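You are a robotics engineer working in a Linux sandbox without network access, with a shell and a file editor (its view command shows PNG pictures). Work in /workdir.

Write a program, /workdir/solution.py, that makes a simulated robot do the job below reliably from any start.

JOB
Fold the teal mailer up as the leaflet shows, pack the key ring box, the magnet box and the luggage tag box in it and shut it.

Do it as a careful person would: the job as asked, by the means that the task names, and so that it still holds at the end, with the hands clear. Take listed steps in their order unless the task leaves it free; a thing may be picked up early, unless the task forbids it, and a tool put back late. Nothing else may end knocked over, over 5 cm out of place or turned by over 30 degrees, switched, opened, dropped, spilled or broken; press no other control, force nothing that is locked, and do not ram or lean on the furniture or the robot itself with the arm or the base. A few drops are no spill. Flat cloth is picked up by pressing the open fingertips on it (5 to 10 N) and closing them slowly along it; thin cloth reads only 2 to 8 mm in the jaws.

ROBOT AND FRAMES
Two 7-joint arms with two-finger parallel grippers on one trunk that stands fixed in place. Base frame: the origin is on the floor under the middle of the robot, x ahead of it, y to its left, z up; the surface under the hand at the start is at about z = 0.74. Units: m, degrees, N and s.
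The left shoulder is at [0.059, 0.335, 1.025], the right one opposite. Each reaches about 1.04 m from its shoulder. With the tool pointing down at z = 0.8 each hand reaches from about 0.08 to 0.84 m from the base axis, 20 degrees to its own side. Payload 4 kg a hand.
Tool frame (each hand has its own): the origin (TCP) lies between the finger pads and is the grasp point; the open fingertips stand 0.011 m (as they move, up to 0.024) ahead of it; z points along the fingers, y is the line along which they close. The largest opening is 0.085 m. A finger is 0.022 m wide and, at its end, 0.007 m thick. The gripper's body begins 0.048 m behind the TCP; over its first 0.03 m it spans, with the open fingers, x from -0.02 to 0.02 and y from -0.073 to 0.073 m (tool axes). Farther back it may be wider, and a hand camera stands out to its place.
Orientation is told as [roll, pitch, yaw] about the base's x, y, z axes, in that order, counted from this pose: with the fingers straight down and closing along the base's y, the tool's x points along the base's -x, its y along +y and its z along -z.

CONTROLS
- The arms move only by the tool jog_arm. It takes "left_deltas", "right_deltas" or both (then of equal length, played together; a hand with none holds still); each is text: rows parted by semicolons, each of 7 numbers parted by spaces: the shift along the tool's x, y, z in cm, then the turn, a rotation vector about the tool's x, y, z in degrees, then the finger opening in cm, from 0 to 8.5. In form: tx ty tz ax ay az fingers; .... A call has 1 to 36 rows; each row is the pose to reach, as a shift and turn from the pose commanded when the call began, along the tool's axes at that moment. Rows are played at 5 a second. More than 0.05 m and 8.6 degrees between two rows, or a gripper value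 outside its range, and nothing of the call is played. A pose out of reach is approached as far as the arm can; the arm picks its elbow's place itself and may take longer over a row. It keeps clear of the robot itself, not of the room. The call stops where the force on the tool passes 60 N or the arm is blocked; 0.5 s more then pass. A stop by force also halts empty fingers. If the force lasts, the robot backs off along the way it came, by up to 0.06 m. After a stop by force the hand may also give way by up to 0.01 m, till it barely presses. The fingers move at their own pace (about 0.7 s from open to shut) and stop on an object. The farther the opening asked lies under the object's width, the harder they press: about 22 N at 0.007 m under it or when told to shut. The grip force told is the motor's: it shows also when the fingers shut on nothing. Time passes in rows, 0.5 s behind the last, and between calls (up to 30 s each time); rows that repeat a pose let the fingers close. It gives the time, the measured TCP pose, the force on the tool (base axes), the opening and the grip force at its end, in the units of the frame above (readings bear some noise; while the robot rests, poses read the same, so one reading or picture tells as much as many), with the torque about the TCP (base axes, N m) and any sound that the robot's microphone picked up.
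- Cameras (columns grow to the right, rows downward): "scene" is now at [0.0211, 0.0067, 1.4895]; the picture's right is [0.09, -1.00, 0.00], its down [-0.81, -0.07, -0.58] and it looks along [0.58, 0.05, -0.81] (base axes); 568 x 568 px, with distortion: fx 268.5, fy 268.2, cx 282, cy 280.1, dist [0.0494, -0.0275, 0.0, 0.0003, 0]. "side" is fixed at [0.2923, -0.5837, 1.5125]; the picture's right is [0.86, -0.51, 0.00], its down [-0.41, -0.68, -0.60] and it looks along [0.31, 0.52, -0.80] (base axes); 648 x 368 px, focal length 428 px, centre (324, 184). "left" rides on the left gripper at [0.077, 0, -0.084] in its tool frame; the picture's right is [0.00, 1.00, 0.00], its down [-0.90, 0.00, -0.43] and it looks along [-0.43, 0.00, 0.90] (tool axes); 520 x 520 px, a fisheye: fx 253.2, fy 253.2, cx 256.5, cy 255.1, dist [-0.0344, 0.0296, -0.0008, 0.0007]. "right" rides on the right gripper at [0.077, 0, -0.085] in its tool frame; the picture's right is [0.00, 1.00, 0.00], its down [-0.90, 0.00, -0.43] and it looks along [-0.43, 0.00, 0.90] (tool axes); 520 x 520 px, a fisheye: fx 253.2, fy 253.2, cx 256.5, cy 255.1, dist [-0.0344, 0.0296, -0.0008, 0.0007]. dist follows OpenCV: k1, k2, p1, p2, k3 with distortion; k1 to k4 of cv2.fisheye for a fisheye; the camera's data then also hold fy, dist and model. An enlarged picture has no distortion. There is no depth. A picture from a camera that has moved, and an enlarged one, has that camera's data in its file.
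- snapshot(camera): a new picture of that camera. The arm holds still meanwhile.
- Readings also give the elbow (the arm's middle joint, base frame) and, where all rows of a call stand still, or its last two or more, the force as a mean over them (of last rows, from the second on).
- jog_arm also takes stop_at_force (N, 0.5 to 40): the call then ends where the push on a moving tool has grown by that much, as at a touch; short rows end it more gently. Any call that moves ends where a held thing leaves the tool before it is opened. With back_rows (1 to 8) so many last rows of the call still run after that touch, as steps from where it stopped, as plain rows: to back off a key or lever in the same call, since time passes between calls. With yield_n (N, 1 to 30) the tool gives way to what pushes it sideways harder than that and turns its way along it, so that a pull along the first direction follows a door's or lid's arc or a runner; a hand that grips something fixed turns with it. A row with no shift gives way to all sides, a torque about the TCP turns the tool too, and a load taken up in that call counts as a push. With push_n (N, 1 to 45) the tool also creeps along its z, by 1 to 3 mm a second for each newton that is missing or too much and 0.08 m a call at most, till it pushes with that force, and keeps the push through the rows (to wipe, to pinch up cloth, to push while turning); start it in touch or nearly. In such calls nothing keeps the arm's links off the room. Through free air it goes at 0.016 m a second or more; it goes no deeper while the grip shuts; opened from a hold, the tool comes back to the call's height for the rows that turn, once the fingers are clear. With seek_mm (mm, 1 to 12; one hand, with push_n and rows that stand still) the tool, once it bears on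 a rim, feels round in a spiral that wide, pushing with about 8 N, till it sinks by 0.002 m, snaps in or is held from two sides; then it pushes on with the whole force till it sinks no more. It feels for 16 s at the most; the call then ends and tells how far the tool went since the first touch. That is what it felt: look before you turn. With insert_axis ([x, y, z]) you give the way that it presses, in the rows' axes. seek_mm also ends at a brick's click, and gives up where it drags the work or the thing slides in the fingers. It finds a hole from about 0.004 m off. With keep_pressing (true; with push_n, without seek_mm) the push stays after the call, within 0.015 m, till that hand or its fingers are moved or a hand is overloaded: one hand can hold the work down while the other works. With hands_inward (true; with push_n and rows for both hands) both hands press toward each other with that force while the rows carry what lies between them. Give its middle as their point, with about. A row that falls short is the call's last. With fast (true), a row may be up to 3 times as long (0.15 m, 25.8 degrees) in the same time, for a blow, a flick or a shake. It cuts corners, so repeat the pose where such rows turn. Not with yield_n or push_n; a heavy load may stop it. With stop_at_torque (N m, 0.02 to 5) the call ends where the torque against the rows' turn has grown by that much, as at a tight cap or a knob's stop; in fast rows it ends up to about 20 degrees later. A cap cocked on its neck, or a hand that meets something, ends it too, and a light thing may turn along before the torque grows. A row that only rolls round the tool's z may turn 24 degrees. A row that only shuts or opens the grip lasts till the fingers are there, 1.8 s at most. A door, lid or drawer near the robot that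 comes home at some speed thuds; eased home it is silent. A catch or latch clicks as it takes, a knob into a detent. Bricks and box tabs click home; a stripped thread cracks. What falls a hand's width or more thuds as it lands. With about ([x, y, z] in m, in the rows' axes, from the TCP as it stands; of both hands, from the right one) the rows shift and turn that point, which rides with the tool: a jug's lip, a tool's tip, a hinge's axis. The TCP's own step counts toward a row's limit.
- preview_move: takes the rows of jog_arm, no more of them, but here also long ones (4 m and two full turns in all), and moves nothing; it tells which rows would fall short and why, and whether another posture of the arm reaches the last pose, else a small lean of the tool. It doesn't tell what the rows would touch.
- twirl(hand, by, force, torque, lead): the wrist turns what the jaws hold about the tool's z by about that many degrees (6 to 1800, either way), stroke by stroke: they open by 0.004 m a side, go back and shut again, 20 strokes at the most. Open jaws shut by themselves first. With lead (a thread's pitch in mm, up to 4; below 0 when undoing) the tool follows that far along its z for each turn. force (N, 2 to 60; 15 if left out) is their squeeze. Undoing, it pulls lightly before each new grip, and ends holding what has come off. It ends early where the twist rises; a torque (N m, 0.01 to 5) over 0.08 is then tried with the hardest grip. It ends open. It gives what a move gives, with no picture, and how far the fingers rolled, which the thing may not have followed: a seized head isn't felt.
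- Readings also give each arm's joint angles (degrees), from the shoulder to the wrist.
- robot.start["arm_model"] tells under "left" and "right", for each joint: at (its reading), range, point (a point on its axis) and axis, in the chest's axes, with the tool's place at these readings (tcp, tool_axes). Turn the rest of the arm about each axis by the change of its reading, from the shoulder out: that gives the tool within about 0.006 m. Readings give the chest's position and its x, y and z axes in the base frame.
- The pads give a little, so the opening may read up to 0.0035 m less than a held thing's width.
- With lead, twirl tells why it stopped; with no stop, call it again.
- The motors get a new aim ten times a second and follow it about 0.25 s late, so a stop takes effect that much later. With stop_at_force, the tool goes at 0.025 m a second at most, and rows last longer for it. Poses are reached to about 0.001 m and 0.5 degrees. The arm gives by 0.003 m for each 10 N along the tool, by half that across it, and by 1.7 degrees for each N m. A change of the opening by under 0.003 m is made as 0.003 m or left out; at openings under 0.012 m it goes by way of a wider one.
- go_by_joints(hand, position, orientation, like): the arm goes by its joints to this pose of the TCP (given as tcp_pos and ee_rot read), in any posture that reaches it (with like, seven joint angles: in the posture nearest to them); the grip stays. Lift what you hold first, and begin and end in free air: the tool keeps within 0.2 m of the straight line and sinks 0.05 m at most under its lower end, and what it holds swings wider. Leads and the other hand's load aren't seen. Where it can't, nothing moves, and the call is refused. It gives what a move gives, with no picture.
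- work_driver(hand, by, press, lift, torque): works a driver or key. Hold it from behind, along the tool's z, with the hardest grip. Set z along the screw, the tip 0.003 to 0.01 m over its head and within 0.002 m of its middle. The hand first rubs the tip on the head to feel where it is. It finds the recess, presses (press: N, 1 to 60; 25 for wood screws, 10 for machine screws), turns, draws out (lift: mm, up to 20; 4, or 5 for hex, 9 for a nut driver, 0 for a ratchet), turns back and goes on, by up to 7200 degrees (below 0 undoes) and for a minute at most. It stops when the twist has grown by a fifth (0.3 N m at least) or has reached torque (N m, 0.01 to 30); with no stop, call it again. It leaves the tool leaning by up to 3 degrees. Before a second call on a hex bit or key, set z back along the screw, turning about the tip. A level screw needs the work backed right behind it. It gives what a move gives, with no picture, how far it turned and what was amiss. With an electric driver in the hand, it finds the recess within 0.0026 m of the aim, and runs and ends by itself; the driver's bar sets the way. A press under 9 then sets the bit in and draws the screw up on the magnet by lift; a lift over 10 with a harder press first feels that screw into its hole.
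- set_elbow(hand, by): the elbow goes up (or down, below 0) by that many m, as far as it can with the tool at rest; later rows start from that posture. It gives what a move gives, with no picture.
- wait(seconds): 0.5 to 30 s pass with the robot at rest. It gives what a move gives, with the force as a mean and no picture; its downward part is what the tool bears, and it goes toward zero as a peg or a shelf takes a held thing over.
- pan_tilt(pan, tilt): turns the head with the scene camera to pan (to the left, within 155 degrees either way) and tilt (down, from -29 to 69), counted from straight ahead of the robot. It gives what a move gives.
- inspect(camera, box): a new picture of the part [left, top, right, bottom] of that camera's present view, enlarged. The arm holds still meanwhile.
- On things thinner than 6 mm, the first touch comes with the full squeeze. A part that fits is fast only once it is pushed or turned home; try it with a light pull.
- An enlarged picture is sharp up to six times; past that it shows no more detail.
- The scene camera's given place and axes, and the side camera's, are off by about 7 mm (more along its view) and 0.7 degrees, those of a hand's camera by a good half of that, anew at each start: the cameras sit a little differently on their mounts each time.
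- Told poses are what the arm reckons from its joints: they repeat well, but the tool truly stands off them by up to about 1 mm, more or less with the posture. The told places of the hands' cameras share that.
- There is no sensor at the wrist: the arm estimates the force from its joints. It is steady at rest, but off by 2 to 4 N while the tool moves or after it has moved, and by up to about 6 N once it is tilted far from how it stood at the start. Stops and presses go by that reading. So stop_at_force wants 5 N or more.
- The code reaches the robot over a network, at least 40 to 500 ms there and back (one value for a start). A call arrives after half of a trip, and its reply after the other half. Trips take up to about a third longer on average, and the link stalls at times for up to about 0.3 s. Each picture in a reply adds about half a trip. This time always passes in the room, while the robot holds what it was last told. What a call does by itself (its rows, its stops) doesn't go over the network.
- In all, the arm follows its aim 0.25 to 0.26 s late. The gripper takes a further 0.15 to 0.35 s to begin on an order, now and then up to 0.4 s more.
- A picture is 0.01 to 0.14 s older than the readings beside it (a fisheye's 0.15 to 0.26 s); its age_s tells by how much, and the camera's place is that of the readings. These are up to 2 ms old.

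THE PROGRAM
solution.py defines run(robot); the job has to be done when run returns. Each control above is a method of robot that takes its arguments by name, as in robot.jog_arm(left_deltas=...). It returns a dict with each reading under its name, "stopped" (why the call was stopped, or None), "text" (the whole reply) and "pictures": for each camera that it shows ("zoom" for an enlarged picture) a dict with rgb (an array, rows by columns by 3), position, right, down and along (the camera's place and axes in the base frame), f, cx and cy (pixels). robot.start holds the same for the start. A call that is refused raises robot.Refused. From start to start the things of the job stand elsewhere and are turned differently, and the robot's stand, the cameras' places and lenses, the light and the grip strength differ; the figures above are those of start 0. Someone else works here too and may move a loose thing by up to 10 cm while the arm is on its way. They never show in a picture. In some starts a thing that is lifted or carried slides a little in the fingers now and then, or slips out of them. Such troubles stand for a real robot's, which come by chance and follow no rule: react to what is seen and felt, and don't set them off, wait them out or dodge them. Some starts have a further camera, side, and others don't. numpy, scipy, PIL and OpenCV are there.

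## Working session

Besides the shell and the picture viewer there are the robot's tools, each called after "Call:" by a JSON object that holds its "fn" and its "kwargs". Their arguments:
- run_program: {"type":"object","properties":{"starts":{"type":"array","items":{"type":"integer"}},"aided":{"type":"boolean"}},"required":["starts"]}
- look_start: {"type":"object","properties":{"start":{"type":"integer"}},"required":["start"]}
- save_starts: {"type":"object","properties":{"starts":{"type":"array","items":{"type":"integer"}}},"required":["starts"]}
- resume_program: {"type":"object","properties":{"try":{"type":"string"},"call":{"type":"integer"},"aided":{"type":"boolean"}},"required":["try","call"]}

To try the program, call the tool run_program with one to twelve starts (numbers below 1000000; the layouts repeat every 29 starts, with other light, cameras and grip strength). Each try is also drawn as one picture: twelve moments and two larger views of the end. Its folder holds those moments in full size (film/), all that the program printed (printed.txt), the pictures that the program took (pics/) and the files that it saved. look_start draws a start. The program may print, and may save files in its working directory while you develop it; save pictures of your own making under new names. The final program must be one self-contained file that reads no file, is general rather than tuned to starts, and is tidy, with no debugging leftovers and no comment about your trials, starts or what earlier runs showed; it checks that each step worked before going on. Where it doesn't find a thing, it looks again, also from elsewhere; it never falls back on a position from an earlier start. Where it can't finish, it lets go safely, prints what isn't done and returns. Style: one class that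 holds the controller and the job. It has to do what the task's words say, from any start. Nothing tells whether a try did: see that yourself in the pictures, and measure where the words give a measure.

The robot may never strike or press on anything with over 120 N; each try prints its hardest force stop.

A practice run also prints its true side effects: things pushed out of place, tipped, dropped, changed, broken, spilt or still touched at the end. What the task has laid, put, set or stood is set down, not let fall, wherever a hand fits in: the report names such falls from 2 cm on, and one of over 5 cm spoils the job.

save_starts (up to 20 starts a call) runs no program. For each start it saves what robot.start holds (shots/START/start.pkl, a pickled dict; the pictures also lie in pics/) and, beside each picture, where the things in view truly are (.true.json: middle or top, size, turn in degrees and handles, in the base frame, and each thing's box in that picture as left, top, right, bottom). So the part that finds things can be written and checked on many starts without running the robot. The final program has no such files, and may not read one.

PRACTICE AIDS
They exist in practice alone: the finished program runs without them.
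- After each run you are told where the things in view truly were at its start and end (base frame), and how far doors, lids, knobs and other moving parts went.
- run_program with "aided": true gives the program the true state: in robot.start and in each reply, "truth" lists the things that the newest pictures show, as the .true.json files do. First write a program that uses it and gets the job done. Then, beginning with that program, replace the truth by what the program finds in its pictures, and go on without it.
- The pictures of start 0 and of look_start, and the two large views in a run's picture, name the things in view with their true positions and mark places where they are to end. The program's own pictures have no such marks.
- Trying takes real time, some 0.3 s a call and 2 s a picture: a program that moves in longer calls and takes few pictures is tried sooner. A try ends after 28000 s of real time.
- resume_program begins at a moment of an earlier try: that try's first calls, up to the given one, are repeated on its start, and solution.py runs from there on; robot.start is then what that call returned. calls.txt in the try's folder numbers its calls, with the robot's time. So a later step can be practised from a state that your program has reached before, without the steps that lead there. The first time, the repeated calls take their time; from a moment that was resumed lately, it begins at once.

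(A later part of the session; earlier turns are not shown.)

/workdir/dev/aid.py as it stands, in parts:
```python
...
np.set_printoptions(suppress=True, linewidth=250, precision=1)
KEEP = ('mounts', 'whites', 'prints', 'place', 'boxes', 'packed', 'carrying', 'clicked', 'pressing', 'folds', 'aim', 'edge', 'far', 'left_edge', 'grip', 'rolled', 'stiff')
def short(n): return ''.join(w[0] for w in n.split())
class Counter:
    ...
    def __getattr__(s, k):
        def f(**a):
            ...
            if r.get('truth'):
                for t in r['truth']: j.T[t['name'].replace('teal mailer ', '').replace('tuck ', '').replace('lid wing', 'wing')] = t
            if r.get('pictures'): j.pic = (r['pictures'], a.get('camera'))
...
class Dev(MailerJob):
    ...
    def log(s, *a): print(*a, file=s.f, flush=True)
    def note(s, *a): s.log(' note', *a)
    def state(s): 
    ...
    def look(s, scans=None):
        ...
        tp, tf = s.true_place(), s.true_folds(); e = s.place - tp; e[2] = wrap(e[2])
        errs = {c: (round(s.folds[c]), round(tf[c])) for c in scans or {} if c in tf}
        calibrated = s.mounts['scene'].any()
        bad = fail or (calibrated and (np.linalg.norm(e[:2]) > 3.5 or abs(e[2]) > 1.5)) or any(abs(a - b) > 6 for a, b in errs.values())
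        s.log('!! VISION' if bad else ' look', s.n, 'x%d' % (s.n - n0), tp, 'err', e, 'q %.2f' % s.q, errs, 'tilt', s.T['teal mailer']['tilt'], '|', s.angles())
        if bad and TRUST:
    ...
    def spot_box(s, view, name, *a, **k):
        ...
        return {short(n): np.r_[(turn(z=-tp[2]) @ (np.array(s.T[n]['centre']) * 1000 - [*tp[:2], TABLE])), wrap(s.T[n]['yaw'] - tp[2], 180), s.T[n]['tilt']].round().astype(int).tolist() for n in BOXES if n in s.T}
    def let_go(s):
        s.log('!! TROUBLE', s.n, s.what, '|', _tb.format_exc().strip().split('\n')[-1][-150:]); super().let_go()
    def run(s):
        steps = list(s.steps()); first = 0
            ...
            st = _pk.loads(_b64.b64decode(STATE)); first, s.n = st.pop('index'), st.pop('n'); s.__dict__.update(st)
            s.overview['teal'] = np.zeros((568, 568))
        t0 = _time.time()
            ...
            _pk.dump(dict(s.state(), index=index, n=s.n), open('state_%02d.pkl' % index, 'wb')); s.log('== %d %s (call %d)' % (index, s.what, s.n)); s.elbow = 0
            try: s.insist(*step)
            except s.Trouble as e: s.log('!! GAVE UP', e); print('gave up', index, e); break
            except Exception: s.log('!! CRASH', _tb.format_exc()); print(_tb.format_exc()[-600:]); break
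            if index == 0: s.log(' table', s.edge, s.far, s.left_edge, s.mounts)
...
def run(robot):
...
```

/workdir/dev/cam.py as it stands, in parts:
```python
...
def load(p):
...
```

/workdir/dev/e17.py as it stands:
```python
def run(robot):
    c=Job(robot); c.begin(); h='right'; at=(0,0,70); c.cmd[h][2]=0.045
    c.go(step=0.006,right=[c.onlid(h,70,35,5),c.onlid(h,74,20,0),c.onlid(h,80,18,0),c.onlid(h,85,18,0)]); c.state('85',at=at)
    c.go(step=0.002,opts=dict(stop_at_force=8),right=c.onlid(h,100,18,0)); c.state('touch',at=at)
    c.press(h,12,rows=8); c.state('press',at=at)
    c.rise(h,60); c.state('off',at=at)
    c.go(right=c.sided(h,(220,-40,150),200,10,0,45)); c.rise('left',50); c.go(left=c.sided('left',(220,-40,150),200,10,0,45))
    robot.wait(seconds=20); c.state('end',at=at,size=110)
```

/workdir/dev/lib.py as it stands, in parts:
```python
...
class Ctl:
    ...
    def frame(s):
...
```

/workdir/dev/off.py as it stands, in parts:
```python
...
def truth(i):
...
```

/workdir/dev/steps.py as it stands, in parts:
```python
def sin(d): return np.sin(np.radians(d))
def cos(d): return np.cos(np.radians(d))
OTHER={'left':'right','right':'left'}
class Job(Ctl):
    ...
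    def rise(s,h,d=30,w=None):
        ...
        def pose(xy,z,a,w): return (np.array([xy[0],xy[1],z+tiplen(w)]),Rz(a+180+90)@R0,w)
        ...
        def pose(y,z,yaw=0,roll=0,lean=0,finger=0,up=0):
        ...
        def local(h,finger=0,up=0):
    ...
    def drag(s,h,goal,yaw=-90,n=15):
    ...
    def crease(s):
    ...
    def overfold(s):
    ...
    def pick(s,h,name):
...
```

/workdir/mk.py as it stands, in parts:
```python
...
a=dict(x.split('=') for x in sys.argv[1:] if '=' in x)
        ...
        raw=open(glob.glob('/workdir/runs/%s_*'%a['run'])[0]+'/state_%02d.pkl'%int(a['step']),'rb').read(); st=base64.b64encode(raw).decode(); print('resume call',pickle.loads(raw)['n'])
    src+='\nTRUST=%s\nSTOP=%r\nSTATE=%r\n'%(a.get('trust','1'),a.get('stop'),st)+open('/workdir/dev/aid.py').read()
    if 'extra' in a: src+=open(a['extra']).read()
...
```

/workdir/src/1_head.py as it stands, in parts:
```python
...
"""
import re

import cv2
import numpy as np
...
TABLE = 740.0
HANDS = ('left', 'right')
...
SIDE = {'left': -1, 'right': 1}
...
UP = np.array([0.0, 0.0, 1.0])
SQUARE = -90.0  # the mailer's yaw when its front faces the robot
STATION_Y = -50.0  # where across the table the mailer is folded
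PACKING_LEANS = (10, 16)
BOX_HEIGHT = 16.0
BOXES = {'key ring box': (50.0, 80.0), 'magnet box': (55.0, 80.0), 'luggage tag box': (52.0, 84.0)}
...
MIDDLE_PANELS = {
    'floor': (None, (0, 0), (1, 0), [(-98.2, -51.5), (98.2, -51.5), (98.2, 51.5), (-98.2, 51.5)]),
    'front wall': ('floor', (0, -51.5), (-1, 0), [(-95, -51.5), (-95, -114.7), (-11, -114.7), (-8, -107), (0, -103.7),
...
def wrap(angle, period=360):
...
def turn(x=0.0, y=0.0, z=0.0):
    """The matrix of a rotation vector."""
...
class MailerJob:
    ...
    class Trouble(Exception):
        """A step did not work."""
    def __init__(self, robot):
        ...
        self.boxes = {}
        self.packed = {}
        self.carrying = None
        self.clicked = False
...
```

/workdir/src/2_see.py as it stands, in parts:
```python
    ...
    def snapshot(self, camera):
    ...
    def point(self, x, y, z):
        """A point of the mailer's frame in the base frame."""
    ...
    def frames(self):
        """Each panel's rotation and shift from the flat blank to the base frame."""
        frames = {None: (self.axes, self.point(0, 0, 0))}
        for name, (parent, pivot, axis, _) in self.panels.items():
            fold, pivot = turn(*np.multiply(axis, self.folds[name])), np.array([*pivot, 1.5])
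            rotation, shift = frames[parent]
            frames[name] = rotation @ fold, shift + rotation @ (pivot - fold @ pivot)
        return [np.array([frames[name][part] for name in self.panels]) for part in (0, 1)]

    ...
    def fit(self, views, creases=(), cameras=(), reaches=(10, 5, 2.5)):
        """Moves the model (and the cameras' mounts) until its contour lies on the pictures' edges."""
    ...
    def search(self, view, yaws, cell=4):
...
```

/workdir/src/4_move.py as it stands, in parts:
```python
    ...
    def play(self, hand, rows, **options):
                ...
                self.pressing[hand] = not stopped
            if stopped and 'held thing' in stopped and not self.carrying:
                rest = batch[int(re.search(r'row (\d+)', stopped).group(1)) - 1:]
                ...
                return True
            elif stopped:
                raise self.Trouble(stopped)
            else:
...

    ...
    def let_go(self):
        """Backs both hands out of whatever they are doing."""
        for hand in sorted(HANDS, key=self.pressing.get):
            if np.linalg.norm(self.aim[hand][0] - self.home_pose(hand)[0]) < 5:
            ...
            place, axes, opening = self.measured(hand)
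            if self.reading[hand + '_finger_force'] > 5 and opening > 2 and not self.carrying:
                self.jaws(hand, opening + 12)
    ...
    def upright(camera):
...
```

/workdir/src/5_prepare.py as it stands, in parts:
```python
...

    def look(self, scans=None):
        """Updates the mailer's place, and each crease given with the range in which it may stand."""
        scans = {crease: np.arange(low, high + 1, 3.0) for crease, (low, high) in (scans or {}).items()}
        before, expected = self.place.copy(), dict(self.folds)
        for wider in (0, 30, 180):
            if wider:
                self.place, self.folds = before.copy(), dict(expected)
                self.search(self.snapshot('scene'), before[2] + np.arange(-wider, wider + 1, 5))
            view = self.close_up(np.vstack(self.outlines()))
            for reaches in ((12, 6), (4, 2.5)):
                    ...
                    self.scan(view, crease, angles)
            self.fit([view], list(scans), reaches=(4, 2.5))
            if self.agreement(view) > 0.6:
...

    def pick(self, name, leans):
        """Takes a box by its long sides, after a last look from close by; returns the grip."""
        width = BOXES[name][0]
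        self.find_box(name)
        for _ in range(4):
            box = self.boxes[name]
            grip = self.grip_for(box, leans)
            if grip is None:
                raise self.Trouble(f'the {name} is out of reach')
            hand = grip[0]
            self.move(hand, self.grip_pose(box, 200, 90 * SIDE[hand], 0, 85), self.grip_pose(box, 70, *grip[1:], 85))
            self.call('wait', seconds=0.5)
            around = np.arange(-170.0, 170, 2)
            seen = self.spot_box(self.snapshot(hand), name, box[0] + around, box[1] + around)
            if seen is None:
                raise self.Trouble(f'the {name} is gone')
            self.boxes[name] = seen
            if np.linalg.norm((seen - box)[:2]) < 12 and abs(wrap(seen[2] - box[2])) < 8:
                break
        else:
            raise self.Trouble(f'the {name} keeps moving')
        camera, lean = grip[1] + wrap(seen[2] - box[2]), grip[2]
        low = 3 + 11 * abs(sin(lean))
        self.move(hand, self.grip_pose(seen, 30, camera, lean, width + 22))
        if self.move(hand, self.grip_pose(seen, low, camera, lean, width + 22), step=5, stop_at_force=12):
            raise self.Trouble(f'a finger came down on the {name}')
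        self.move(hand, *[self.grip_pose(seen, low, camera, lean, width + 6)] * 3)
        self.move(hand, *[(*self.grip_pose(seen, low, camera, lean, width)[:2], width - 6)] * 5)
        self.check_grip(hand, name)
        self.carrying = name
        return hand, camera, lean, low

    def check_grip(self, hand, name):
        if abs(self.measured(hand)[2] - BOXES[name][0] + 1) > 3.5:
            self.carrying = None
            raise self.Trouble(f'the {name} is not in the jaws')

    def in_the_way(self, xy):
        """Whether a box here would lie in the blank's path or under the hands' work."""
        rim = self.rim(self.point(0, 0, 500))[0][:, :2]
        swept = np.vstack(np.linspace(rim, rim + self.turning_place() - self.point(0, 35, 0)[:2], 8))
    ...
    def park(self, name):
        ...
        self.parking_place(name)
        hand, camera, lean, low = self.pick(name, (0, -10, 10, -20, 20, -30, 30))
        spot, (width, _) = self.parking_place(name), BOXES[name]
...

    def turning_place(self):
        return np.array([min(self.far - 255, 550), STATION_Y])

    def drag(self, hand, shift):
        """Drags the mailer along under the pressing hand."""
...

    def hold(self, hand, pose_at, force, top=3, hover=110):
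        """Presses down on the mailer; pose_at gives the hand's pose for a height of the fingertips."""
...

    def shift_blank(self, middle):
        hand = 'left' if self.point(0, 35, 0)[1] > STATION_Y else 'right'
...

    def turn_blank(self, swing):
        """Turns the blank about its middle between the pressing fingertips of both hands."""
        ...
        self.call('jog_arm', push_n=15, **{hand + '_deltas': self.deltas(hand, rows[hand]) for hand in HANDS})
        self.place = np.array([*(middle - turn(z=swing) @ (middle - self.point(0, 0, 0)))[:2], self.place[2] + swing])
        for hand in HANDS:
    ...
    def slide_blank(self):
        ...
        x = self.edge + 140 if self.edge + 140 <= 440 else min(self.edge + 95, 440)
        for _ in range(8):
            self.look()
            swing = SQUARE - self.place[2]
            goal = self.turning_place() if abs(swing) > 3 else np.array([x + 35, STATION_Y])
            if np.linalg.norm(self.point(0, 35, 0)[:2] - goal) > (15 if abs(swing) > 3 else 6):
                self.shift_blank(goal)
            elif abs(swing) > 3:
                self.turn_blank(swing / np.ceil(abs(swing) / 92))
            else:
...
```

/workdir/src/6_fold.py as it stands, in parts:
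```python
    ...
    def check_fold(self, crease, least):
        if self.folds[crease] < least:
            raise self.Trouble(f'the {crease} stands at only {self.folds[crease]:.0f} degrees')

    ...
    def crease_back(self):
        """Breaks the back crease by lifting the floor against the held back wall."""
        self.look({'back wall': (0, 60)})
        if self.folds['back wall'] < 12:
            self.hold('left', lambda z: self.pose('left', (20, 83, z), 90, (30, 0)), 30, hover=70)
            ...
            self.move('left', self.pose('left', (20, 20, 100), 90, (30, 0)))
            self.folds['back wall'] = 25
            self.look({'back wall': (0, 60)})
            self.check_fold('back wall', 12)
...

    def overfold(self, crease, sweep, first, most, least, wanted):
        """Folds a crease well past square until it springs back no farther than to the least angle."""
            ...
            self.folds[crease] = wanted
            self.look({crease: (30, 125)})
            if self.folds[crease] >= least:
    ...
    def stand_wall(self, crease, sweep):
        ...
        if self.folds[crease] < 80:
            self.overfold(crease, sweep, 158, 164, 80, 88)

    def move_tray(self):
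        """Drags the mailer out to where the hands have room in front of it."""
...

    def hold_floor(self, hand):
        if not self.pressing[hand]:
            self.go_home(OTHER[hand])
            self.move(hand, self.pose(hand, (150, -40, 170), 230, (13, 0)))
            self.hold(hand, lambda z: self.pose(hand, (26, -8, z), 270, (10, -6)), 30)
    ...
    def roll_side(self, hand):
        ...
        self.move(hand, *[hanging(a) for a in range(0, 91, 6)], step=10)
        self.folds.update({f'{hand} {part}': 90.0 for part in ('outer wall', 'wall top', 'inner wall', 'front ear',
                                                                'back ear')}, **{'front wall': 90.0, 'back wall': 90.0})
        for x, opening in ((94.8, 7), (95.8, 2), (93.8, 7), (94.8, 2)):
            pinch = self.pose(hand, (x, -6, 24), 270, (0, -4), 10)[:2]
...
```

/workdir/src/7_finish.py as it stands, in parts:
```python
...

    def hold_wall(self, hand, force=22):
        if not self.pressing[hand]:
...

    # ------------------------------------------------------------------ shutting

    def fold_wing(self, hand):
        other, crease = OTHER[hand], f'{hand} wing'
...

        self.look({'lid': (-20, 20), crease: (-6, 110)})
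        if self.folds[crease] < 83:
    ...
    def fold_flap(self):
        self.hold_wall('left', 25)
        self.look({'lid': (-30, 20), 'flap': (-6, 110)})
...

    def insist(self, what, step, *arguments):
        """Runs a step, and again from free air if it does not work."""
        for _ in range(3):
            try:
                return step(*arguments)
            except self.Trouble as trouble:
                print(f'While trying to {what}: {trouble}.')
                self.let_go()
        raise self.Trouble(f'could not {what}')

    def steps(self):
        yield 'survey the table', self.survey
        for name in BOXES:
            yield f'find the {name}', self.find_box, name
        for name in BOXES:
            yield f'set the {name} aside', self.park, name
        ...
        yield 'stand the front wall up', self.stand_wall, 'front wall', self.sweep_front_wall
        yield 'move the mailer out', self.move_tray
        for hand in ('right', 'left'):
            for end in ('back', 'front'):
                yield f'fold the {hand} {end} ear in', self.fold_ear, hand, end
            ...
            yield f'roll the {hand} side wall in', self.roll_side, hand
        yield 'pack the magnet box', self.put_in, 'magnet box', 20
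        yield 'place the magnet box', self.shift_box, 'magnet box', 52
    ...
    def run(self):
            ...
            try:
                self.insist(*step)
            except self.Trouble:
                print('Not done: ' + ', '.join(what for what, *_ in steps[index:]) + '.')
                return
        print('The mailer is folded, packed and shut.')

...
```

View /workdir/m.png

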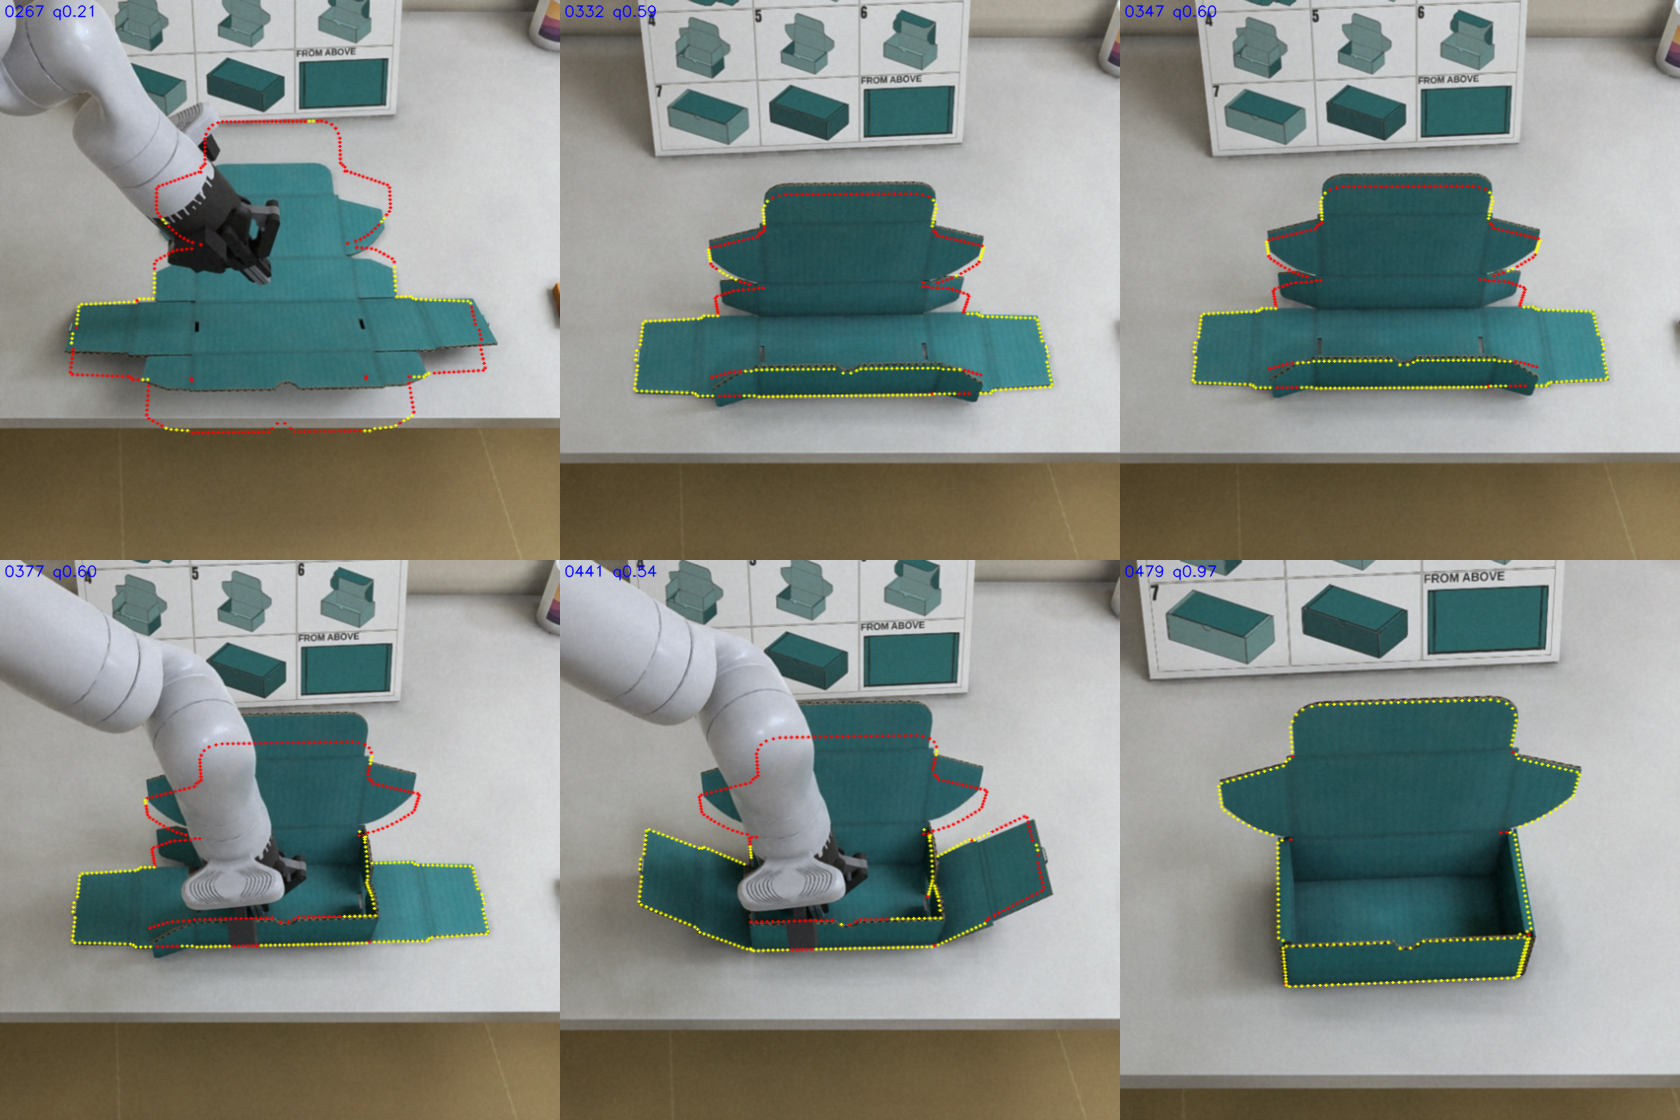

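```bash
cd /workdir/dev && cat > q1.py <<'E'
from off import *
for i in range(20):
    T=truth(i); m=T['teal mailer']
    print(i,np.array(m['centre'][:2])*1000,m['yaw'],[(n[:3],(np.array(T[n]['centre'][:2])*1000).astype(int).tolist(),round(T[n]['yaw'])) for n in BOXES if n in T])
E
python3 q1.py; python3 - <<'E'
import json
t=json.load(open('/workdir/shots/2/pics/000_scene.true.json'))
print([k for k in t]); 
for x in t['things'][:8]: print(x)
print([x['name'] for x in t['things']])
E
```

```text
0 [482.  27.] -158.0 [('key', [447, 402], 144), ('mag', [364, -301], -93), ('lug', [432, 211], 97)]
1 [402.  45.] -101.0 [('key', [577, 301], 62), ('mag', [615, -296], 54), ('lug', [392, 361], 160)]
2 [644. -41.] 87.0 [('key', [423, 403], 22), ('mag', [487, -322], -30), ('lug', [708, 412], -140)]
3 [438. -28.] -101.0 [('key', [567, 245], 93), ('mag', [666, -282], -166), ('lug', [644, 149], 118)]
4 [449. -73.] -96.0 [('key', [404, 285], 177), ('mag', [520, -327], 158), ('lug', [622, 200], -163)]
5 [ 399. -108.] -57.0 [('key', [595, 284], -68), ('mag', [616, -290], -74), ('lug', [553, 162], -107)]
6 [429. 141.] -45.0 [('key', [484, 471], -88), ('mag', [372, -151], 33), ('lug', [286, 432], 11)]
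7 [525.  54.] 119.0 [('key', [353, 455], 94), ('mag', [386, -230], -1), ('lug', [445, 332], -98)]
8 [459.  48.] -89.0 [('key', [623, 255], -148), ('mag', [521, -246], -138), ('lug', [626, 408], 128)]
9 [540.  46.] 1.0 [('key', [409, 373], -13), ('mag', [349, -164], -35), ('lug', [546, 456], -87)]
10 [297. -45.] -99.0 [('key', [565, 152], -99), ('mag', [537, -365], -167), ('lug', [436, 388], 78)]
11 [461.  21.] -139.0 [('key', [431, 217], 100), ('mag', [317, -347], -154), ('lug', [281, 147], -136)]
12 [323.   6.] -105.0 [('key', [270, 241], 58), ('mag', [506, -343], 104), ('lug', [419, 384], -60)]
13 [529.   8.] 100.0 [('key', [313, 260], -104), ('mag', [432, -220], 123), ('lug', [364, 453], -5)]
14 [436. 109.] 165.0 [('key', [413, 448], 12), ('mag', [288, -256], 82), ('lug', [535, 386], -14)]
15 [461. 105.] -75.0 [('key', [477, 499], 26), ('mag', [604, -157], 141), ('lug', [553, 352], 59)]
16 [427.  -1.] -110.0 [('key', [327, 338], 32), ('mag', [366, -366], 10), ('lug', [630, 209], 90)]
17 [592. -12.] -152.0 [('key', [480, 304], -13), ('mag', [470, -336], -5), ('lug', [678, 289], -40)]
18 [445. 181.] -104.0 [('key', [457, 474], 166), ('mag', [513, -183], 179), ('lug', [648, 447], -160)]
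19 [545.   8.] -27.0 [('key', [495, 381], 173), ('mag', [369, -269], 130), ('lug', [628, 391], 45)]
['time_s', 'things']
{'name': 'teal mailer', 'centre': [0.644, -0.041, 0.741], 'size': [0.196, 0.103, 0.003], 'yaw': 87.0, 'tilt': 0, 'foot_top_z': [0.74, 0.743], 'box': [272, 239, 327, 264]}
{'name': 'key ring box', 'centre': [0.423, 0.403, 0.748], 'size': [0.05, 0.08, 0.016], 'yaw': 22.0, 'tilt': 0, 'foot_top_z': [0.74, 0.756], 'box': [147, 285, 176, 308]}
{'name': 'teal mailer inside', 'top': [0.64, -0.041, 0.743], 'size': [0.152, 0.076], 'yaw': 87.0}
{'name': 'magnet box', 'centre': [0.487, -0.322, 0.748], 'size': [0.055, 0.08, 0.016], 'yaw': -30.0, 'tilt': 0, 'foot_top_z': [0.74, 0.756], 'box': [370, 277, 400, 302]}
{'name': 'luggage tag box', 'centre': [0.708, 0.412, 0.748], 'size': [0.052, 0.084, 0.016], 'yaw': -140.0, 'tilt': 0, 'foot_top_z': [0.74, 0.756], 'box': [168, 221, 196, 242]}
{'name': 'teal mailer left lid wing', 'centre': [0.474, -0.143, 0.741], 'handles': [[0.463, -0.166, 0.741]], 'moves': 'turns', 'axis': [-1.0, 0.05, 0.0], 'pivot': [0.477, -0.121, 0.741], 'now': 0.0, 'shut_open': [90.0, 0.0], 'box': [324, 279, 340, 302]}
{'name': 'teal mailer left back ear', 'centre': [0.557, -0.155, 0.741], 'handles': [[0.56, -0.172, 0.741]], 'moves': 'turns', 'axis': [-1.0, 0.05, 0.0], 'pivot': [0.555, -0.132, 0.741], 'now': 0.0, 'shut_open': [90.0, 0.0], 'box': [326, 264, 340, 278]}
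{'name': 'teal mailer left wall top', 'centre': [0.636, -0.206, 0.741], 'moves': 'turns', 'axis': [-1.0, 0.05, 0.0], 'pivot': [0.636, -0.202, 0.741], 'now': -0.0, 'shut_open': [90.0, 0.0], 'box': [344, 244, 347, 265]}
['teal mailer', 'key ring box', 'teal mailer inside', 'magnet box', 'luggage tag box', 'teal mailer left lid wing', 'teal mailer left back ear', 'teal mailer left wall top', 'teal mailer left outer wall', 'teal mailer left inner wall', 'teal mailer lid', 'teal mailer back wall', 'teal mailer tuck flap', 'teal mailer left front ear', 'teal mailer right lid wing', 'teal mailer right back ear']
```

```bash
cd /workdir && ls runs/043_start2/film; cat runs/043_start2/printed.txt | tail -20 | cut -c1-300; grep -il "goal" -r shots/0 start0 runs/043_start2 --include=*.json --include=*.txt | head; python3 - <<'E'
import json,pickle
t=json.load(open('/workdir/shots/0/pics/000_scene.true.json'))
for x in t['things']:
    if 'moves' not in x: print(x)
for i in range(20):
    t={x['name']:x for x in json.load(open(f'/workdir/shots/{i}/pics/000_scene.true.json'))['things']}
    print(i,t['teal mailer inside']['size'],t['teal mailer']['size'],[t[n]['size'] for n in t if n.endswith('box')])
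from PIL import Image
im=Image.open('/workdir/runs/043_start2/film.png'); im.crop((200,720,560,880)).resize((1440,640),Image.LANCZOS).save('/workdir/m.png')
E
```

```text
00_0s.png
01_72s.png
02_124s.png
03_237s.png
04_357s.png
05_508s.png
06_565s.png
07_727s.png
08_773s.png
09_1042s.png
10_1148s.png
11_1260s.png
While trying to slide the blank into reach: the blank does not follow the hands.
While trying to move the mailer out: the mailer does not follow the hand.
While trying to place the luggage tag box: the right hand met nothing where it should.
While trying to pack the key ring box: the key ring box caught on the rim.
While trying to pack the key ring box: the key ring box caught on the rim.
While trying to pack the key ring box: the key ring box is not in the mailer.
gave up 25 could not pack the key ring box
{'name': 'teal mailer', 'centre': [0.482, 0.027, 0.741], 'size': [0.196, 0.103, 0.003], 'yaw': -158.0, 'tilt': 0, 'foot_top_z': [0.74, 0.743], 'box': [262, 272, 311, 330]}
{'name': 'key ring box', 'centre': [0.447, 0.402, 0.748], 'size': [0.05, 0.08, 0.016], 'yaw': 144.0, 'tilt': 0, 'foot_top_z': [0.74, 0.756], 'box': [155, 286, 184, 312]}
{'name': 'teal mailer inside', 'top': [0.484, 0.024, 0.743], 'size': [0.152, 0.076], 'yaw': -158.0}
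{'name': 'magnet box', 'centre': [0.364, -0.301, 0.748], 'size': [0.055, 0.08, 0.016], 'yaw': -93.0, 'tilt': 0, 'foot_top_z': [0.74, 0.756], 'box': [383, 327, 408, 356]}
{'name': 'luggage tag box', 'centre': [0.432, 0.211, 0.748], 'size': [0.052, 0.084, 0.016], 'yaw': 97.0, 'tilt': 0, 'foot_top_z': [0.74, 0.756], 'box': [217, 295, 236, 320]}
0 [0.152, 0.076] [0.196, 0.103, 0.003] [[0.05, 0.08, 0.016], [0.055, 0.08, 0.016], [0.052, 0.084, 0.016]]
1 [0.152, 0.076] [0.196, 0.103, 0.003] [[0.05, 0.08, 0.016], [0.055, 0.08, 0.016], [0.052, 0.084, 0.016]]
2 [0.152, 0.076] [0.196, 0.103, 0.003] [[0.05, 0.08, 0.016], [0.055, 0.08, 0.016], [0.052, 0.084, 0.016]]
3 [0.152, 0.076] [0.196, 0.103, 0.003] [[0.05, 0.08, 0.016], [0.055, 0.08, 0.016], [0.052, 0.084, 0.016]]
4 [0.152, 0.076] [0.196, 0.103, 0.003] [[0.05, 0.08, 0.016], [0.055, 0.08, 0.016], [0.052, 0.084, 0.016]]
5 [0.152, 0.076] [0.196, 0.103, 0.003] [[0.05, 0.08, 0.016], [0.055, 0.08, 0.016], [0.052, 0.084, 0.016]]
6 [0.152, 0.076] [0.196, 0.103, 0.003] [[0.05, 0.08, 0.016], [0.055, 0.08, 0.016], [0.052, 0.084, 0.016]]
7 [0.152, 0.076] [0.196, 0.103, 0.003] [[0.05, 0.08, 0.016], [0.055, 0.08, 0.016], [0.052, 0.084, 0.016]]
8 [0.152, 0.076] [0.196, 0.103, 0.003] [[0.05, 0.08, 0.016], [0.055, 0.08, 0.016], [0.052, 0.084, 0.016]]
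9 [0.152, 0.076] [0.196, 0.103, 0.003] [[0.05, 0.08, 0.016], [0.055, 0.08, 0.016], [0.052, 0.084, 0.016]]
10 [0.152, 0.076] [0.196, 0.103, 0.003] [[0.05, 0.08, 0.016], [0.055, 0.08, 0.016], [0.052, 0.084, 0.016]]
11 [0.152, 0.076] [0.196, 0.103, 0.003] [[0.05, 0.08, 0.016], [0.055, 0.08, 0.016], [0.052, 0.084, 0.016]]
12 [0.152, 0.076] [0.196, 0.103, 0.003] [[0.05, 0.08, 0.016], [0.055, 0.08, 0.016], [0.052, 0.084, 0.016]]
13 [0.152, 0.076] [0.196, 0.103, 0.003] [[0.05, 0.08, 0.016], [0.055, 0.08, 0.016], [0.052, 0.084, 0.016]]
14 [0.152, 0.076] [0.196, 0.103, 0.003] [[0.05, 0.08, 0.016], [0.055, 0.08, 0.016], [0.052, 0.084, 0.016]]
15 [0.152, 0.076] [0.196, 0.103, 0.003] [[0.05, 0.08, 0.016], [0.055, 0.08, 0.016], [0.052, 0.084, 0.016]]
16 [0.152, 0.076] [0.196, 0.103, 0.003] [[0.05, 0.08, 0.016], [0.055, 0.08, 0.016], [0.052, 0.084, 0.016]]
17 [0.152, 0.076] [0.196, 0.103, 0.003] [[0.05, 0.08, 0.016], [0.055, 0.08, 0.016], [0.052, 0.084, 0.016]]
18 [0.152, 0.076] [0.196, 0.103, 0.003] [[0.05, 0.08, 0.016], [0.055, 0.08, 0.016], [0.052, 0.084, 0.016]]
19 [0.152, 0.076] [0.196, 0.103, 0.003] [[0.05, 0.08, 0.016], [0.055, 0.08, 0.016], [0.052, 0.084, 0.016]]
```

View /workdir/start0/pics/000_scene.png

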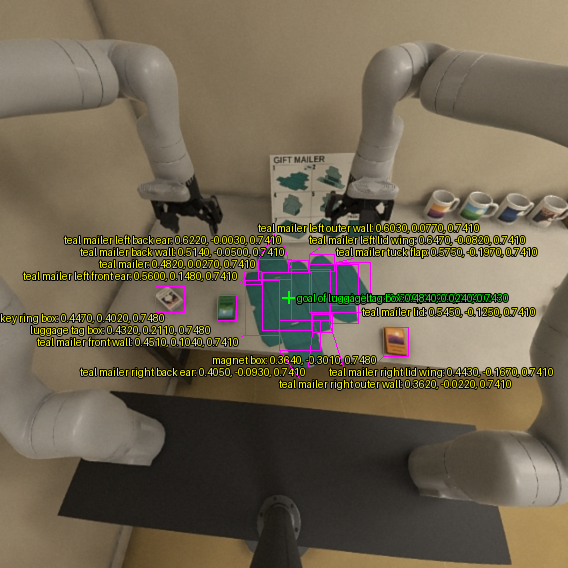

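```bash
cd /workdir && cp -r src src_v1 && python3 - <<'E'
import re
def sub(f,a,b,c=1):
    s=open(f).read(); assert a in s,(f,a); open(f,'w').write(s.replace(a,b,c))
def between(f,a,b,new):
    s=open(f).read(); i=s.index(a); k=s.index(b,i); open(f,'w').write(s[:i]+new+s[k:])
H,S,B,M,P,F,N=['src/%s.py'%n for n in('1_head','2_see','3_boxes','4_move','5_prepare','6_fold','7_finish')]
sub(H,"'floor': (None, (0, 0), (1, 0),","'floor': (None, (0, 51.5), (-1, 0),")
sub(H,"        self.packed = {}\n","        self.packed = []\n        self.loose = []\n")
sub(S,'''        """Each panel's rotation and shift from the flat blank to the base frame."""
        frames = {None: (self.axes, self.point(0, 0, 0))}
''','''        """Each panel's rotation and shift from the flat blank to the base frame.

        A back crease below zero stands for the blank that has rocked onto its back wall and lifts its floor.
        """
        frames, back = {None: (self.axes, self.point(0, 0, 0))}, self.folds['back wall']
        folds = {**self.folds, 'floor': max(-back, 0), 'back wall': abs(back)}
''')
sub(S,"turn(*np.multiply(axis, self.folds[name]))","turn(*np.multiply(axis, folds[name]))")
between(P,"    def look(self","        before, expected",'''    def look(self, scans=None):
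        """Updates the mailer's place and its loose creases; scans gives the range of those that may be far off."""
        scans = dict(scans or {})
        self.loose += [crease for crease in scans if crease not in self.loose]
        if 'back wall' in self.loose:
            back = abs(self.folds['back wall'])
            scans = {'back wall': (back - 15 if back > 60 else -back - 9, back + 12), **scans}
        scans = {crease: np.arange(low, high + 1, 3.0) for crease, (low, high) in scans.items()}
''')
sub(P,"self.fit([view], list(scans), reaches=(4, 2.5))","self.fit([view], self.loose, reaches=(8, 4, 2.5))")
between(P,"    def pick(self","    def in_the_way",'''    def pick(self, name, leans):
        """Takes a box by its long sides, after a last look from close by."""
        width = BOXES[name][0]
        self.find_box(name)
        for _ in range(4):
            box = self.boxes[name]
            grip = self.grip_for(box, leans)
            if grip is None:
                raise self.Trouble(f'the {name} is out of reach')
            hand, camera, lean = grip
            self.move(hand, self.grip_pose(box, 200, 90 * SIDE[hand], 0, 85), self.grip_pose(box, 70, camera, lean, 85))
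            self.call('wait', seconds=0.5)
            around = np.arange(-170.0, 170, 2)
            seen = self.spot_box(self.snapshot(hand), name, box[0] + around, box[1] + around)
            if seen is None:
                raise self.Trouble(f'the {name} is gone')
            self.boxes[name] = seen
            if np.linalg.norm((seen - box)[:2]) < 12 and abs(wrap(seen[2] - box[2])) < 8:
                break
        else:
            raise self.Trouble(f'the {name} keeps moving')
        grip = Grip(name, hand, camera + wrap(seen[2] - box[2]), lean, 3 + 11 * abs(sin(lean)))
        self.move(hand, self.grip_pose(seen, 30, grip.camera, lean, width + 22))
        if self.move(hand, self.grip_pose(seen, grip.height, grip.camera, lean, width + 22), step=5, stop_at_force=12):
            raise self.Trouble(f'a finger came down on the {name}')
        self.move(hand, *[self.grip_pose(seen, grip.height, grip.camera, lean, width + 6)] * 3)
        self.carrying = grip
        self.move(hand, *[self.carried(seen, 0, grip.camera)] * 5)
        self.check_grip()
        return grip

    def carried(self, xy, height, camera):
        """The pose that has the underside of the box in the jaws at this height over the table."""
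        grip, width = self.carrying, BOXES[self.carrying.name][0]
        return *self.grip_pose(xy, grip.height + height, camera, grip.lean, width)[:2], width - 6

    def check_grip(self):
        name, hand = self.carrying[:2]
        if abs(self.measured(hand)[2] - BOXES[name][0] + 1) > 3.5:
            self.carrying = None
            raise self.Trouble(f'the {name} is not in the jaws')

    def set_down(self, xy, camera):
        """Sets the box in the jaws down on the table."""
        name, hand = self.carrying[:2]
        self.move(hand, self.carried(xy, 15, camera), step=25)
        self.check_grip()
        self.move(hand, self.carried(xy, 0, camera), step=4, stop_at_force=8)
        self.jaws(hand, BOXES[name][0] + 20)
        self.carrying = None
        self.go_home(hand)

''')
between(P,"        hand, camera, lean, low = self.pick(name, (0,","    def turning_place",'''        grip = self.pick(name, (0, -10, 10, -20, 20, -30, 30))
        spot, inward = self.parking_place(name), 90 * SIDE[grip.hand]
        self.move(grip.hand, self.carried(self.boxes[name], 25, grip.camera), self.carried(spot, 25, inward), step=25)
        self.set_down(spot, inward)
        self.boxes[name] = spot

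''')
between(P,"    def drag(self","    def hold(self","")
between(P,"    def shift_blank","    def turn_blank",'''    def shift_blank(self, goal):
        """Drags the blank under one pressing hand until its middle lies at the goal."""
        hand = 'left' if self.point(0, 35, 0)[1] > STATION_Y else 'right'
        self.hold(hand, lambda z: self.tips_at((0, 35, z), self.upright(90 * SIDE[hand] - self.place[2]), 60), 15)
        for _ in range(4):
            self.look()
            shift = np.r_[goal - self.point(0, 35, 0)[:2], 0]
            if np.linalg.norm(shift) < 4 or np.linalg.norm(self.tips_now(hand)[:2] - [0, 35]) > 45:
                break
            place, axes, opening = self.aim[hand]
            self.press(hand, 15, [(place + shift, axes, opening)], step=8)
            self.place = self.place + 0.85 * shift
        self.go_home(hand)

''')
sub(P,"self.place[2] + swing])","self.place[2] + 0.8 * swing])")
sub(P,"(middle - turn(z=swing) @ (middle - self.point(0, 0, 0)))[:2]","(middle - turn(z=0.8 * swing) @ (middle - self.point(0, 0, 0)))[:2]")
sub(P,"for _ in range(8):\n            self.look()\n            swing","for _ in range(12):\n            self.look()\n            swing")
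sub(P,"(15 if abs(swing) > 3 else 6)","(20 if abs(swing) > 3 else 6)")
sub(P,"self.turn_blank(swing / np.ceil(abs(swing) / 92))","self.turn_blank(np.clip(1.2 * swing, -92, 92))")
sub(H,"import re\n","import re\nfrom collections import namedtuple\n")
sub(H,"\n\ndef sin(","\n# A box in the jaws: the bearing of the hand's camera, the hand's lean and the fingertips' height on the box.\nGrip = namedtuple('Grip', 'name hand camera lean height')\n\n\ndef sin(")
sub(M,'''        """Backs both hands out of whatever they are doing."""
''','''        """Backs both hands out of whatever they are doing; a box goes back to where it was taken."""
        if self.carrying:
            grip, box = self.carrying, self.boxes[self.carrying.name]
            place, axes, opening = self.aim[grip.hand]
            if np.linalg.norm((place[:2] - box[:2])) > 60:
                self.move(grip.hand, (np.r_[place[:2], TABLE + 100], axes, opening), self.carried(box, 80, grip.camera))
            self.set_down(box, grip.camera)
''')
sub(M," and opening > 2 and not self.carrying:"," and opening > 2:")
# folding
sub(F,"        if self.folds[crease] < least:\n            raise","        if abs(self.folds[crease]) < least:\n            raise")
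sub(F,"""        self.look({'back wall': (0, 60)})
        if self.folds['back wall'] < 12:""","""        self.look({'back wall': (-60, 60)})
        if abs(self.folds['back wall']) < 12:""")
sub(F,"""            self.folds['back wall'] = 25
            self.look({'back wall': (0, 60)})""","""            self.folds['back wall'] = -25
            self.look({'back wall': (-60, 60)})""")
sub(F,"""    def overfold(self, crease, sweep, first, most, least, wanted):""","""    def overfold(self, crease, sweep, first, most, least, wanted, scans=None):""")
sub(F,"self.look({crease: (30, 125)})","self.look({crease: (30, 125), **(scans or {})})")
sub(F,"self.overfold(crease, sweep, 158, 164, 80, 88)","ears = {f'{hand} {crease.split()[0]} ear': (-45, 10) for hand in HANDS}\n            self.overfold(crease, sweep, 158, 164, 80, 88, ears)")
between(F,"    def move_tray","    def hold_floor",'''    def move_tray(self, leeway=30):
        """Slides the mailer by its front wall to where the hands have room all round it, unless it is near there."""
        station = np.array([min(self.far - 190, 490), STATION_Y, SQUARE])

        def astride(z, opening):
            return self.pose('right', (25, -51.5, z), 180, opening=opening)

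        for _ in range(4):
            for hand in HANDS:
                self.go_home(hand)
            self.look()
            if np.linalg.norm((self.place - station) * [1, 1, 3]) < leeway:
                return
            self.move('right', self.pose('right', (150, -70, 200), 180, opening=45), astride(110, 45))
            if self.look() > 8:
                continue
            self.move('right', astride(40, 45), *[astride(40, 0)] * 6)
            self.place = station.copy()
            self.move('right', astride(40, 0), step=8)
            self.move('right', *[astride(40, 30)] * 4, astride(120, 30), self.pose('right', (150, -70, 200), 180, opening=30))
        raise self.Trouble('the mailer does not follow the hand')

''')
sub(F,"            self.go_home(OTHER[hand])\n            self.move(hand, self.pose(hand, (150, -40, 170), 230, (13, 0)))","            self.move_tray()\n            self.move(hand, self.pose(hand, (150, -40, 170), 230, (13, 0)))")
between(F,"        self.folds.update({f'{hand} {part}'","        for x, opening in",'''        locked = ['front wall', 'back wall'] * (hand == 'left') + [
            f'{hand} {part}' for part in ('outer wall', 'wall top', 'inner wall', 'front ear', 'back ear')]
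        self.folds.update(dict.fromkeys(['front wall', 'back wall'] + locked, 90.0))
        self.loose = [crease for crease in self.loose if crease not in locked]
''')
# packing
between(N,"    def hold_wall","    # ------------------------------------------------------------------ shutting",'''    def lies_inside(self, hand, name):
        """Whether the hand's camera sees the box on the pile in the mailer, clear of the wings' and the flap's way."""
        self.move(hand, self.pose(hand, (150, -40, 170), 230, opening=85), self.pose(hand, (0, 10, 150), 270, (0, -10), 85))
        self.call('wait', seconds=0.5)
        seen = self.spot_box(self.snapshot(hand), name, self.place[0] + np.arange(-75.0, 75, 1.5),
                             self.place[1] + np.arange(-140.0, 140, 1.5), 3 + BOX_HEIGHT * (len(self.packed) + 1))
        self.move(hand, self.pose(hand, (190, -40, 170), 230, opening=85))
        self.go_home(hand)
        if seen is None:
            return False
        corners = np.array([(-1, -1, 0), (-1, 1, 0), (1, -1, 0), (1, 1, 0)]) * [*BOXES[name], 0] / 2
        x, y, _ = self.local(corners @ turn(z=seen[2]).T + [*seen[:2], TABLE]).T
        self.note('corners', x.min(), x.max(), y.min(), y.max())
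        return np.abs(x).max() < 84 and -46 < y.min() and y.max() < 54

    def pack(self, name):
        """Carries a box into the mailer and sets it down on the floor or on the box before it."""
        self.move_tray()
        grip = self.pick(name, PACKING_LEANS)
        hand, width, level = grip.hand, BOXES[name][0], 3 + BOX_HEIGHT * len(self.packed)

        def over(x, y, height):
            return self.carried(self.point(SIDE[hand] * x, y, 0), height, self.place[2] + 90 + 180 * SIDE[hand])

        self.move(hand, self.carried(self.boxes[name], 25, grip.camera),
                  self.carried(self.boxes[name], 30, 110 * SIDE[hand]), over(210, -20, 30), step=30)
        self.check_grip()
        self.look()
        self.call('wait', seconds=0.5)
        place, axes, _ = self.measured(hand)
        grasp = place + axes @ self.tips(width) + (BOX_HEIGHT - grip.height) * UP
        turned = turn(z=self.place[2] + self.boxes[name][2] - grip.camera - 90)
        top, turned, match = self.fit_box(self.snapshot(hand), name, grasp, turned, (1, 5, 3, 4, 0.5, 1))
        slid = (top - grasp) @ self.axes if match > 0.6 else np.zeros(3)
        self.note('in hand', name, slid, match, np.degrees(np.arccos(turned[2, 2])))
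        y = 2 - slid[1]
        self.move(hand, over(170, y, 80), over(0, y, 80), over(0, y, 70), step=30)
        self.check_grip()
        self.touch(hand, over(0, y, level - 8), 7)
        if self.tips_now(hand)[2] > level + grip.height + 8:
            raise self.Trouble(f'the {name} caught on something')
        self.jaws(hand, width + 14)
        self.carrying = None
        self.rise(hand, 140 - level)
        if not self.lies_inside(hand, name):
            raise self.Trouble(f'the {name} does not lie in the mailer as it should')
        self.packed.append(name)

''')
sub(N,"    def fold_wing(self",'''    def hold_wall(self):
        if not self.pressing['left']:
            self.move_tray()
            self.move('left', self.pose('left', (170, 0, 150), 180, (35, 0), 60))
            self.hold('left', lambda z: self.pose('left', (99.7 + 0.6 * max(z - 75, 0), 0, z), 180, (35, 0), 60, (5, 0, 0)),
                      25, top=66, hover=120)

    def fold_wing(self''')
sub(N,"self.hold_wall('left', 25)","self.hold_wall()",5)
sub(N,"        self.look({'lid': (-20, 20), crease","        self.move_tray()\n        self.look({'lid': (-20, 20), crease")
between(N,"        yield 'pack the magnet box'","        for hand in ('right', 'left'):\n            yield f'fold the {hand} wing","        for name in BOXES:\n            yield f'pack the {name}', self.pack, name\n")
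sub(N,"'move the mailer out', self.move_tray","'move the mailer out', self.move_tray, 12")
sub(N,"""                print(f'While trying to {what}: {trouble}.')
                self.let_go()""","""                print(f'While trying to {what}: {trouble}.')
                self.let_go()""")
A='dev/aid.py'
sub(A,"'packed', ","'packed', 'loose', ")
sub(A,"replace('lid wing', 'wing')] = t","replace('lid wing', 'wing')] = dict(t, n=j.n)")
sub(A,"for c in scans or {} if c in tf}","for c in s.loose if c in tf and s.T[c]['n'] == s.n}\n        if 'back wall' in errs and s.T['teal mailer']['tilt'] > 8: tf['back wall'] *= -1; errs['back wall'] = (errs['back wall'][0], round(tf['back wall'])); tp[:2] -= 51.5 * (1 - cos(tf['back wall'])) * s.axes[:2, 1]; e = s.place - tp\n        errs = {c: v for c, v in errs.items() if c in (scans or {}) or abs(v[0] - v[1]) > 4}")
sub(A,"any(abs(a - b) > 6 for a, b in errs.values())","any(abs(a - b) > 6 for c, (a, b) in errs.items() if c in (scans or {}))")
sub(A,"'q %.2f' % s.q, errs,","'q %.2f' % s.q, {short(c): v for c, v in errs.items()},")
E
grep -n "hold_wall\|hold_side" -A12 dev/e17.py dev/steps.py | head -60
```

```text
(no output)
```

```bash
cd /workdir && cat > dev/ed.py <<'E'
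def sub(f,a,b,c=1):
    s=open(f).read(); assert a in s,(f,a); open(f,'w').write(s.replace(a,b,c))
def between(f,a,b,new):
    s=open(f).read(); i=s.index(a); k=s.index(b,i); open(f,'w').write(s[:i]+new+s[k:])
H,S,B,M,P,F,N=['/workdir/src/%s.py'%n for n in('1_head','2_see','3_boxes','4_move','5_prepare','6_fold','7_finish')]
A='/workdir/dev/aid.py'
E
PYTHONPATH=dev python3 - <<'E'
from ed import *
sub(N,"self.place[2] + 90 + 180 * SIDE[hand])","self.place[2] + 270)")
between(M,"        if self.carrying:\n            grip, box","        for hand in sorted",'''        if self.carrying:
            hand, box = self.carrying.hand, self.boxes[self.carrying.name]
            place, axes, opening = self.aim[hand]
            if np.linalg.norm(place[:2] - box[:2]) > 60:
                self.move(hand, (np.r_[place[:2], TABLE + 100], axes, opening), self.carried(box, 80, 90 * SIDE[hand]))
            self.set_down(box, 90 * SIDE[hand])
''')
between(M,"            if stopped and 'held thing' in stopped and not","            elif stopped:\n",'''            if stopped and 'held thing' in stopped:
                if self.carrying:
                    name, self.carrying = self.carrying.name, None
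                    raise self.Trouble(f'the {name} slipped out of the jaws')
                rest = batch[int(re.search(r'row (\\d+)', stopped).group(1)) - 1:]
                rows = self.between(self.aim[hand], rest[0]) + rest[1:] + rows
            elif stopped and 'stop_at_force' in options:
                return True
''')
between(N,"    def insist","    def steps",'''    def insist(self, what, step, *arguments):
        """Runs a step, and again from free air if it does not work; tells whether it is done."""
        for attempt in range(4):
            try:
                if attempt:
                    self.let_go()
                step(*arguments)
                return True
            except self.Trouble as trouble:
                self.note('TROUBLE', trouble)
                print(f'While trying to {what}: {trouble}.')
        return False

''')
between(N,"            try:\n                self.insist(*step)","        print('The mailer is",'''            if not self.insist(*step):
                self.insist('let go', self.let_go)
                print('Not done: ' + ', '.join(what for what, *_ in steps[index:]) + '.')
                return
''')
sub(N,"""        self.move_tray()
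        grip = self.pick(name, PACKING_LEANS)
""","""        self.move_tray()
        if name in self.handled and self.lies_inside('right', name):
            self.packed.append(name)
            return
        grip = self.pick(name, PACKING_LEANS)
        self.handled.add(name)
""")
sub(H,"        self.packed = []\n","        self.handled = set()\n        self.packed = []\n")
between(A,"    def let_go(s)","    def run(s)","")
sub(A,"    def note(s, *a): s.log(' note', *a)","    def note(s, *a): s.log('!! TROUBLE', s.n, s.what, '|', a[1]) if a[0] == 'TROUBLE' else s.log(' note', *a)")
sub(A,"""            try: s.insist(*step)
            except s.Trouble as e: s.log('!! GAVE UP', e); print('gave up', index, e); break
""","""            try:
                if not s.insist(*step): s.log('!! GAVE UP', s.what); print('gave up', index); s.insist('let go', s.let_go); break
""")
sub(A,"            s.overview['teal']","            s.packed = list(s.packed)\n            s.overview['teal']")
sub(A,"'loose', ","'loose', 'handled', ")
E
python3 mk.py run=043 step=21; cat lg.sh
```

```text
resume call 478
#!/bin/bash
# lg.sh RUN : flagged lines and the end
for r in "$@"; do for d in /workdir/runs/${r}_*; do echo "## $(basename $d)"; grep "^!!\|^END" $d/log.txt | cut -c1-${W:-230}; done; done
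```

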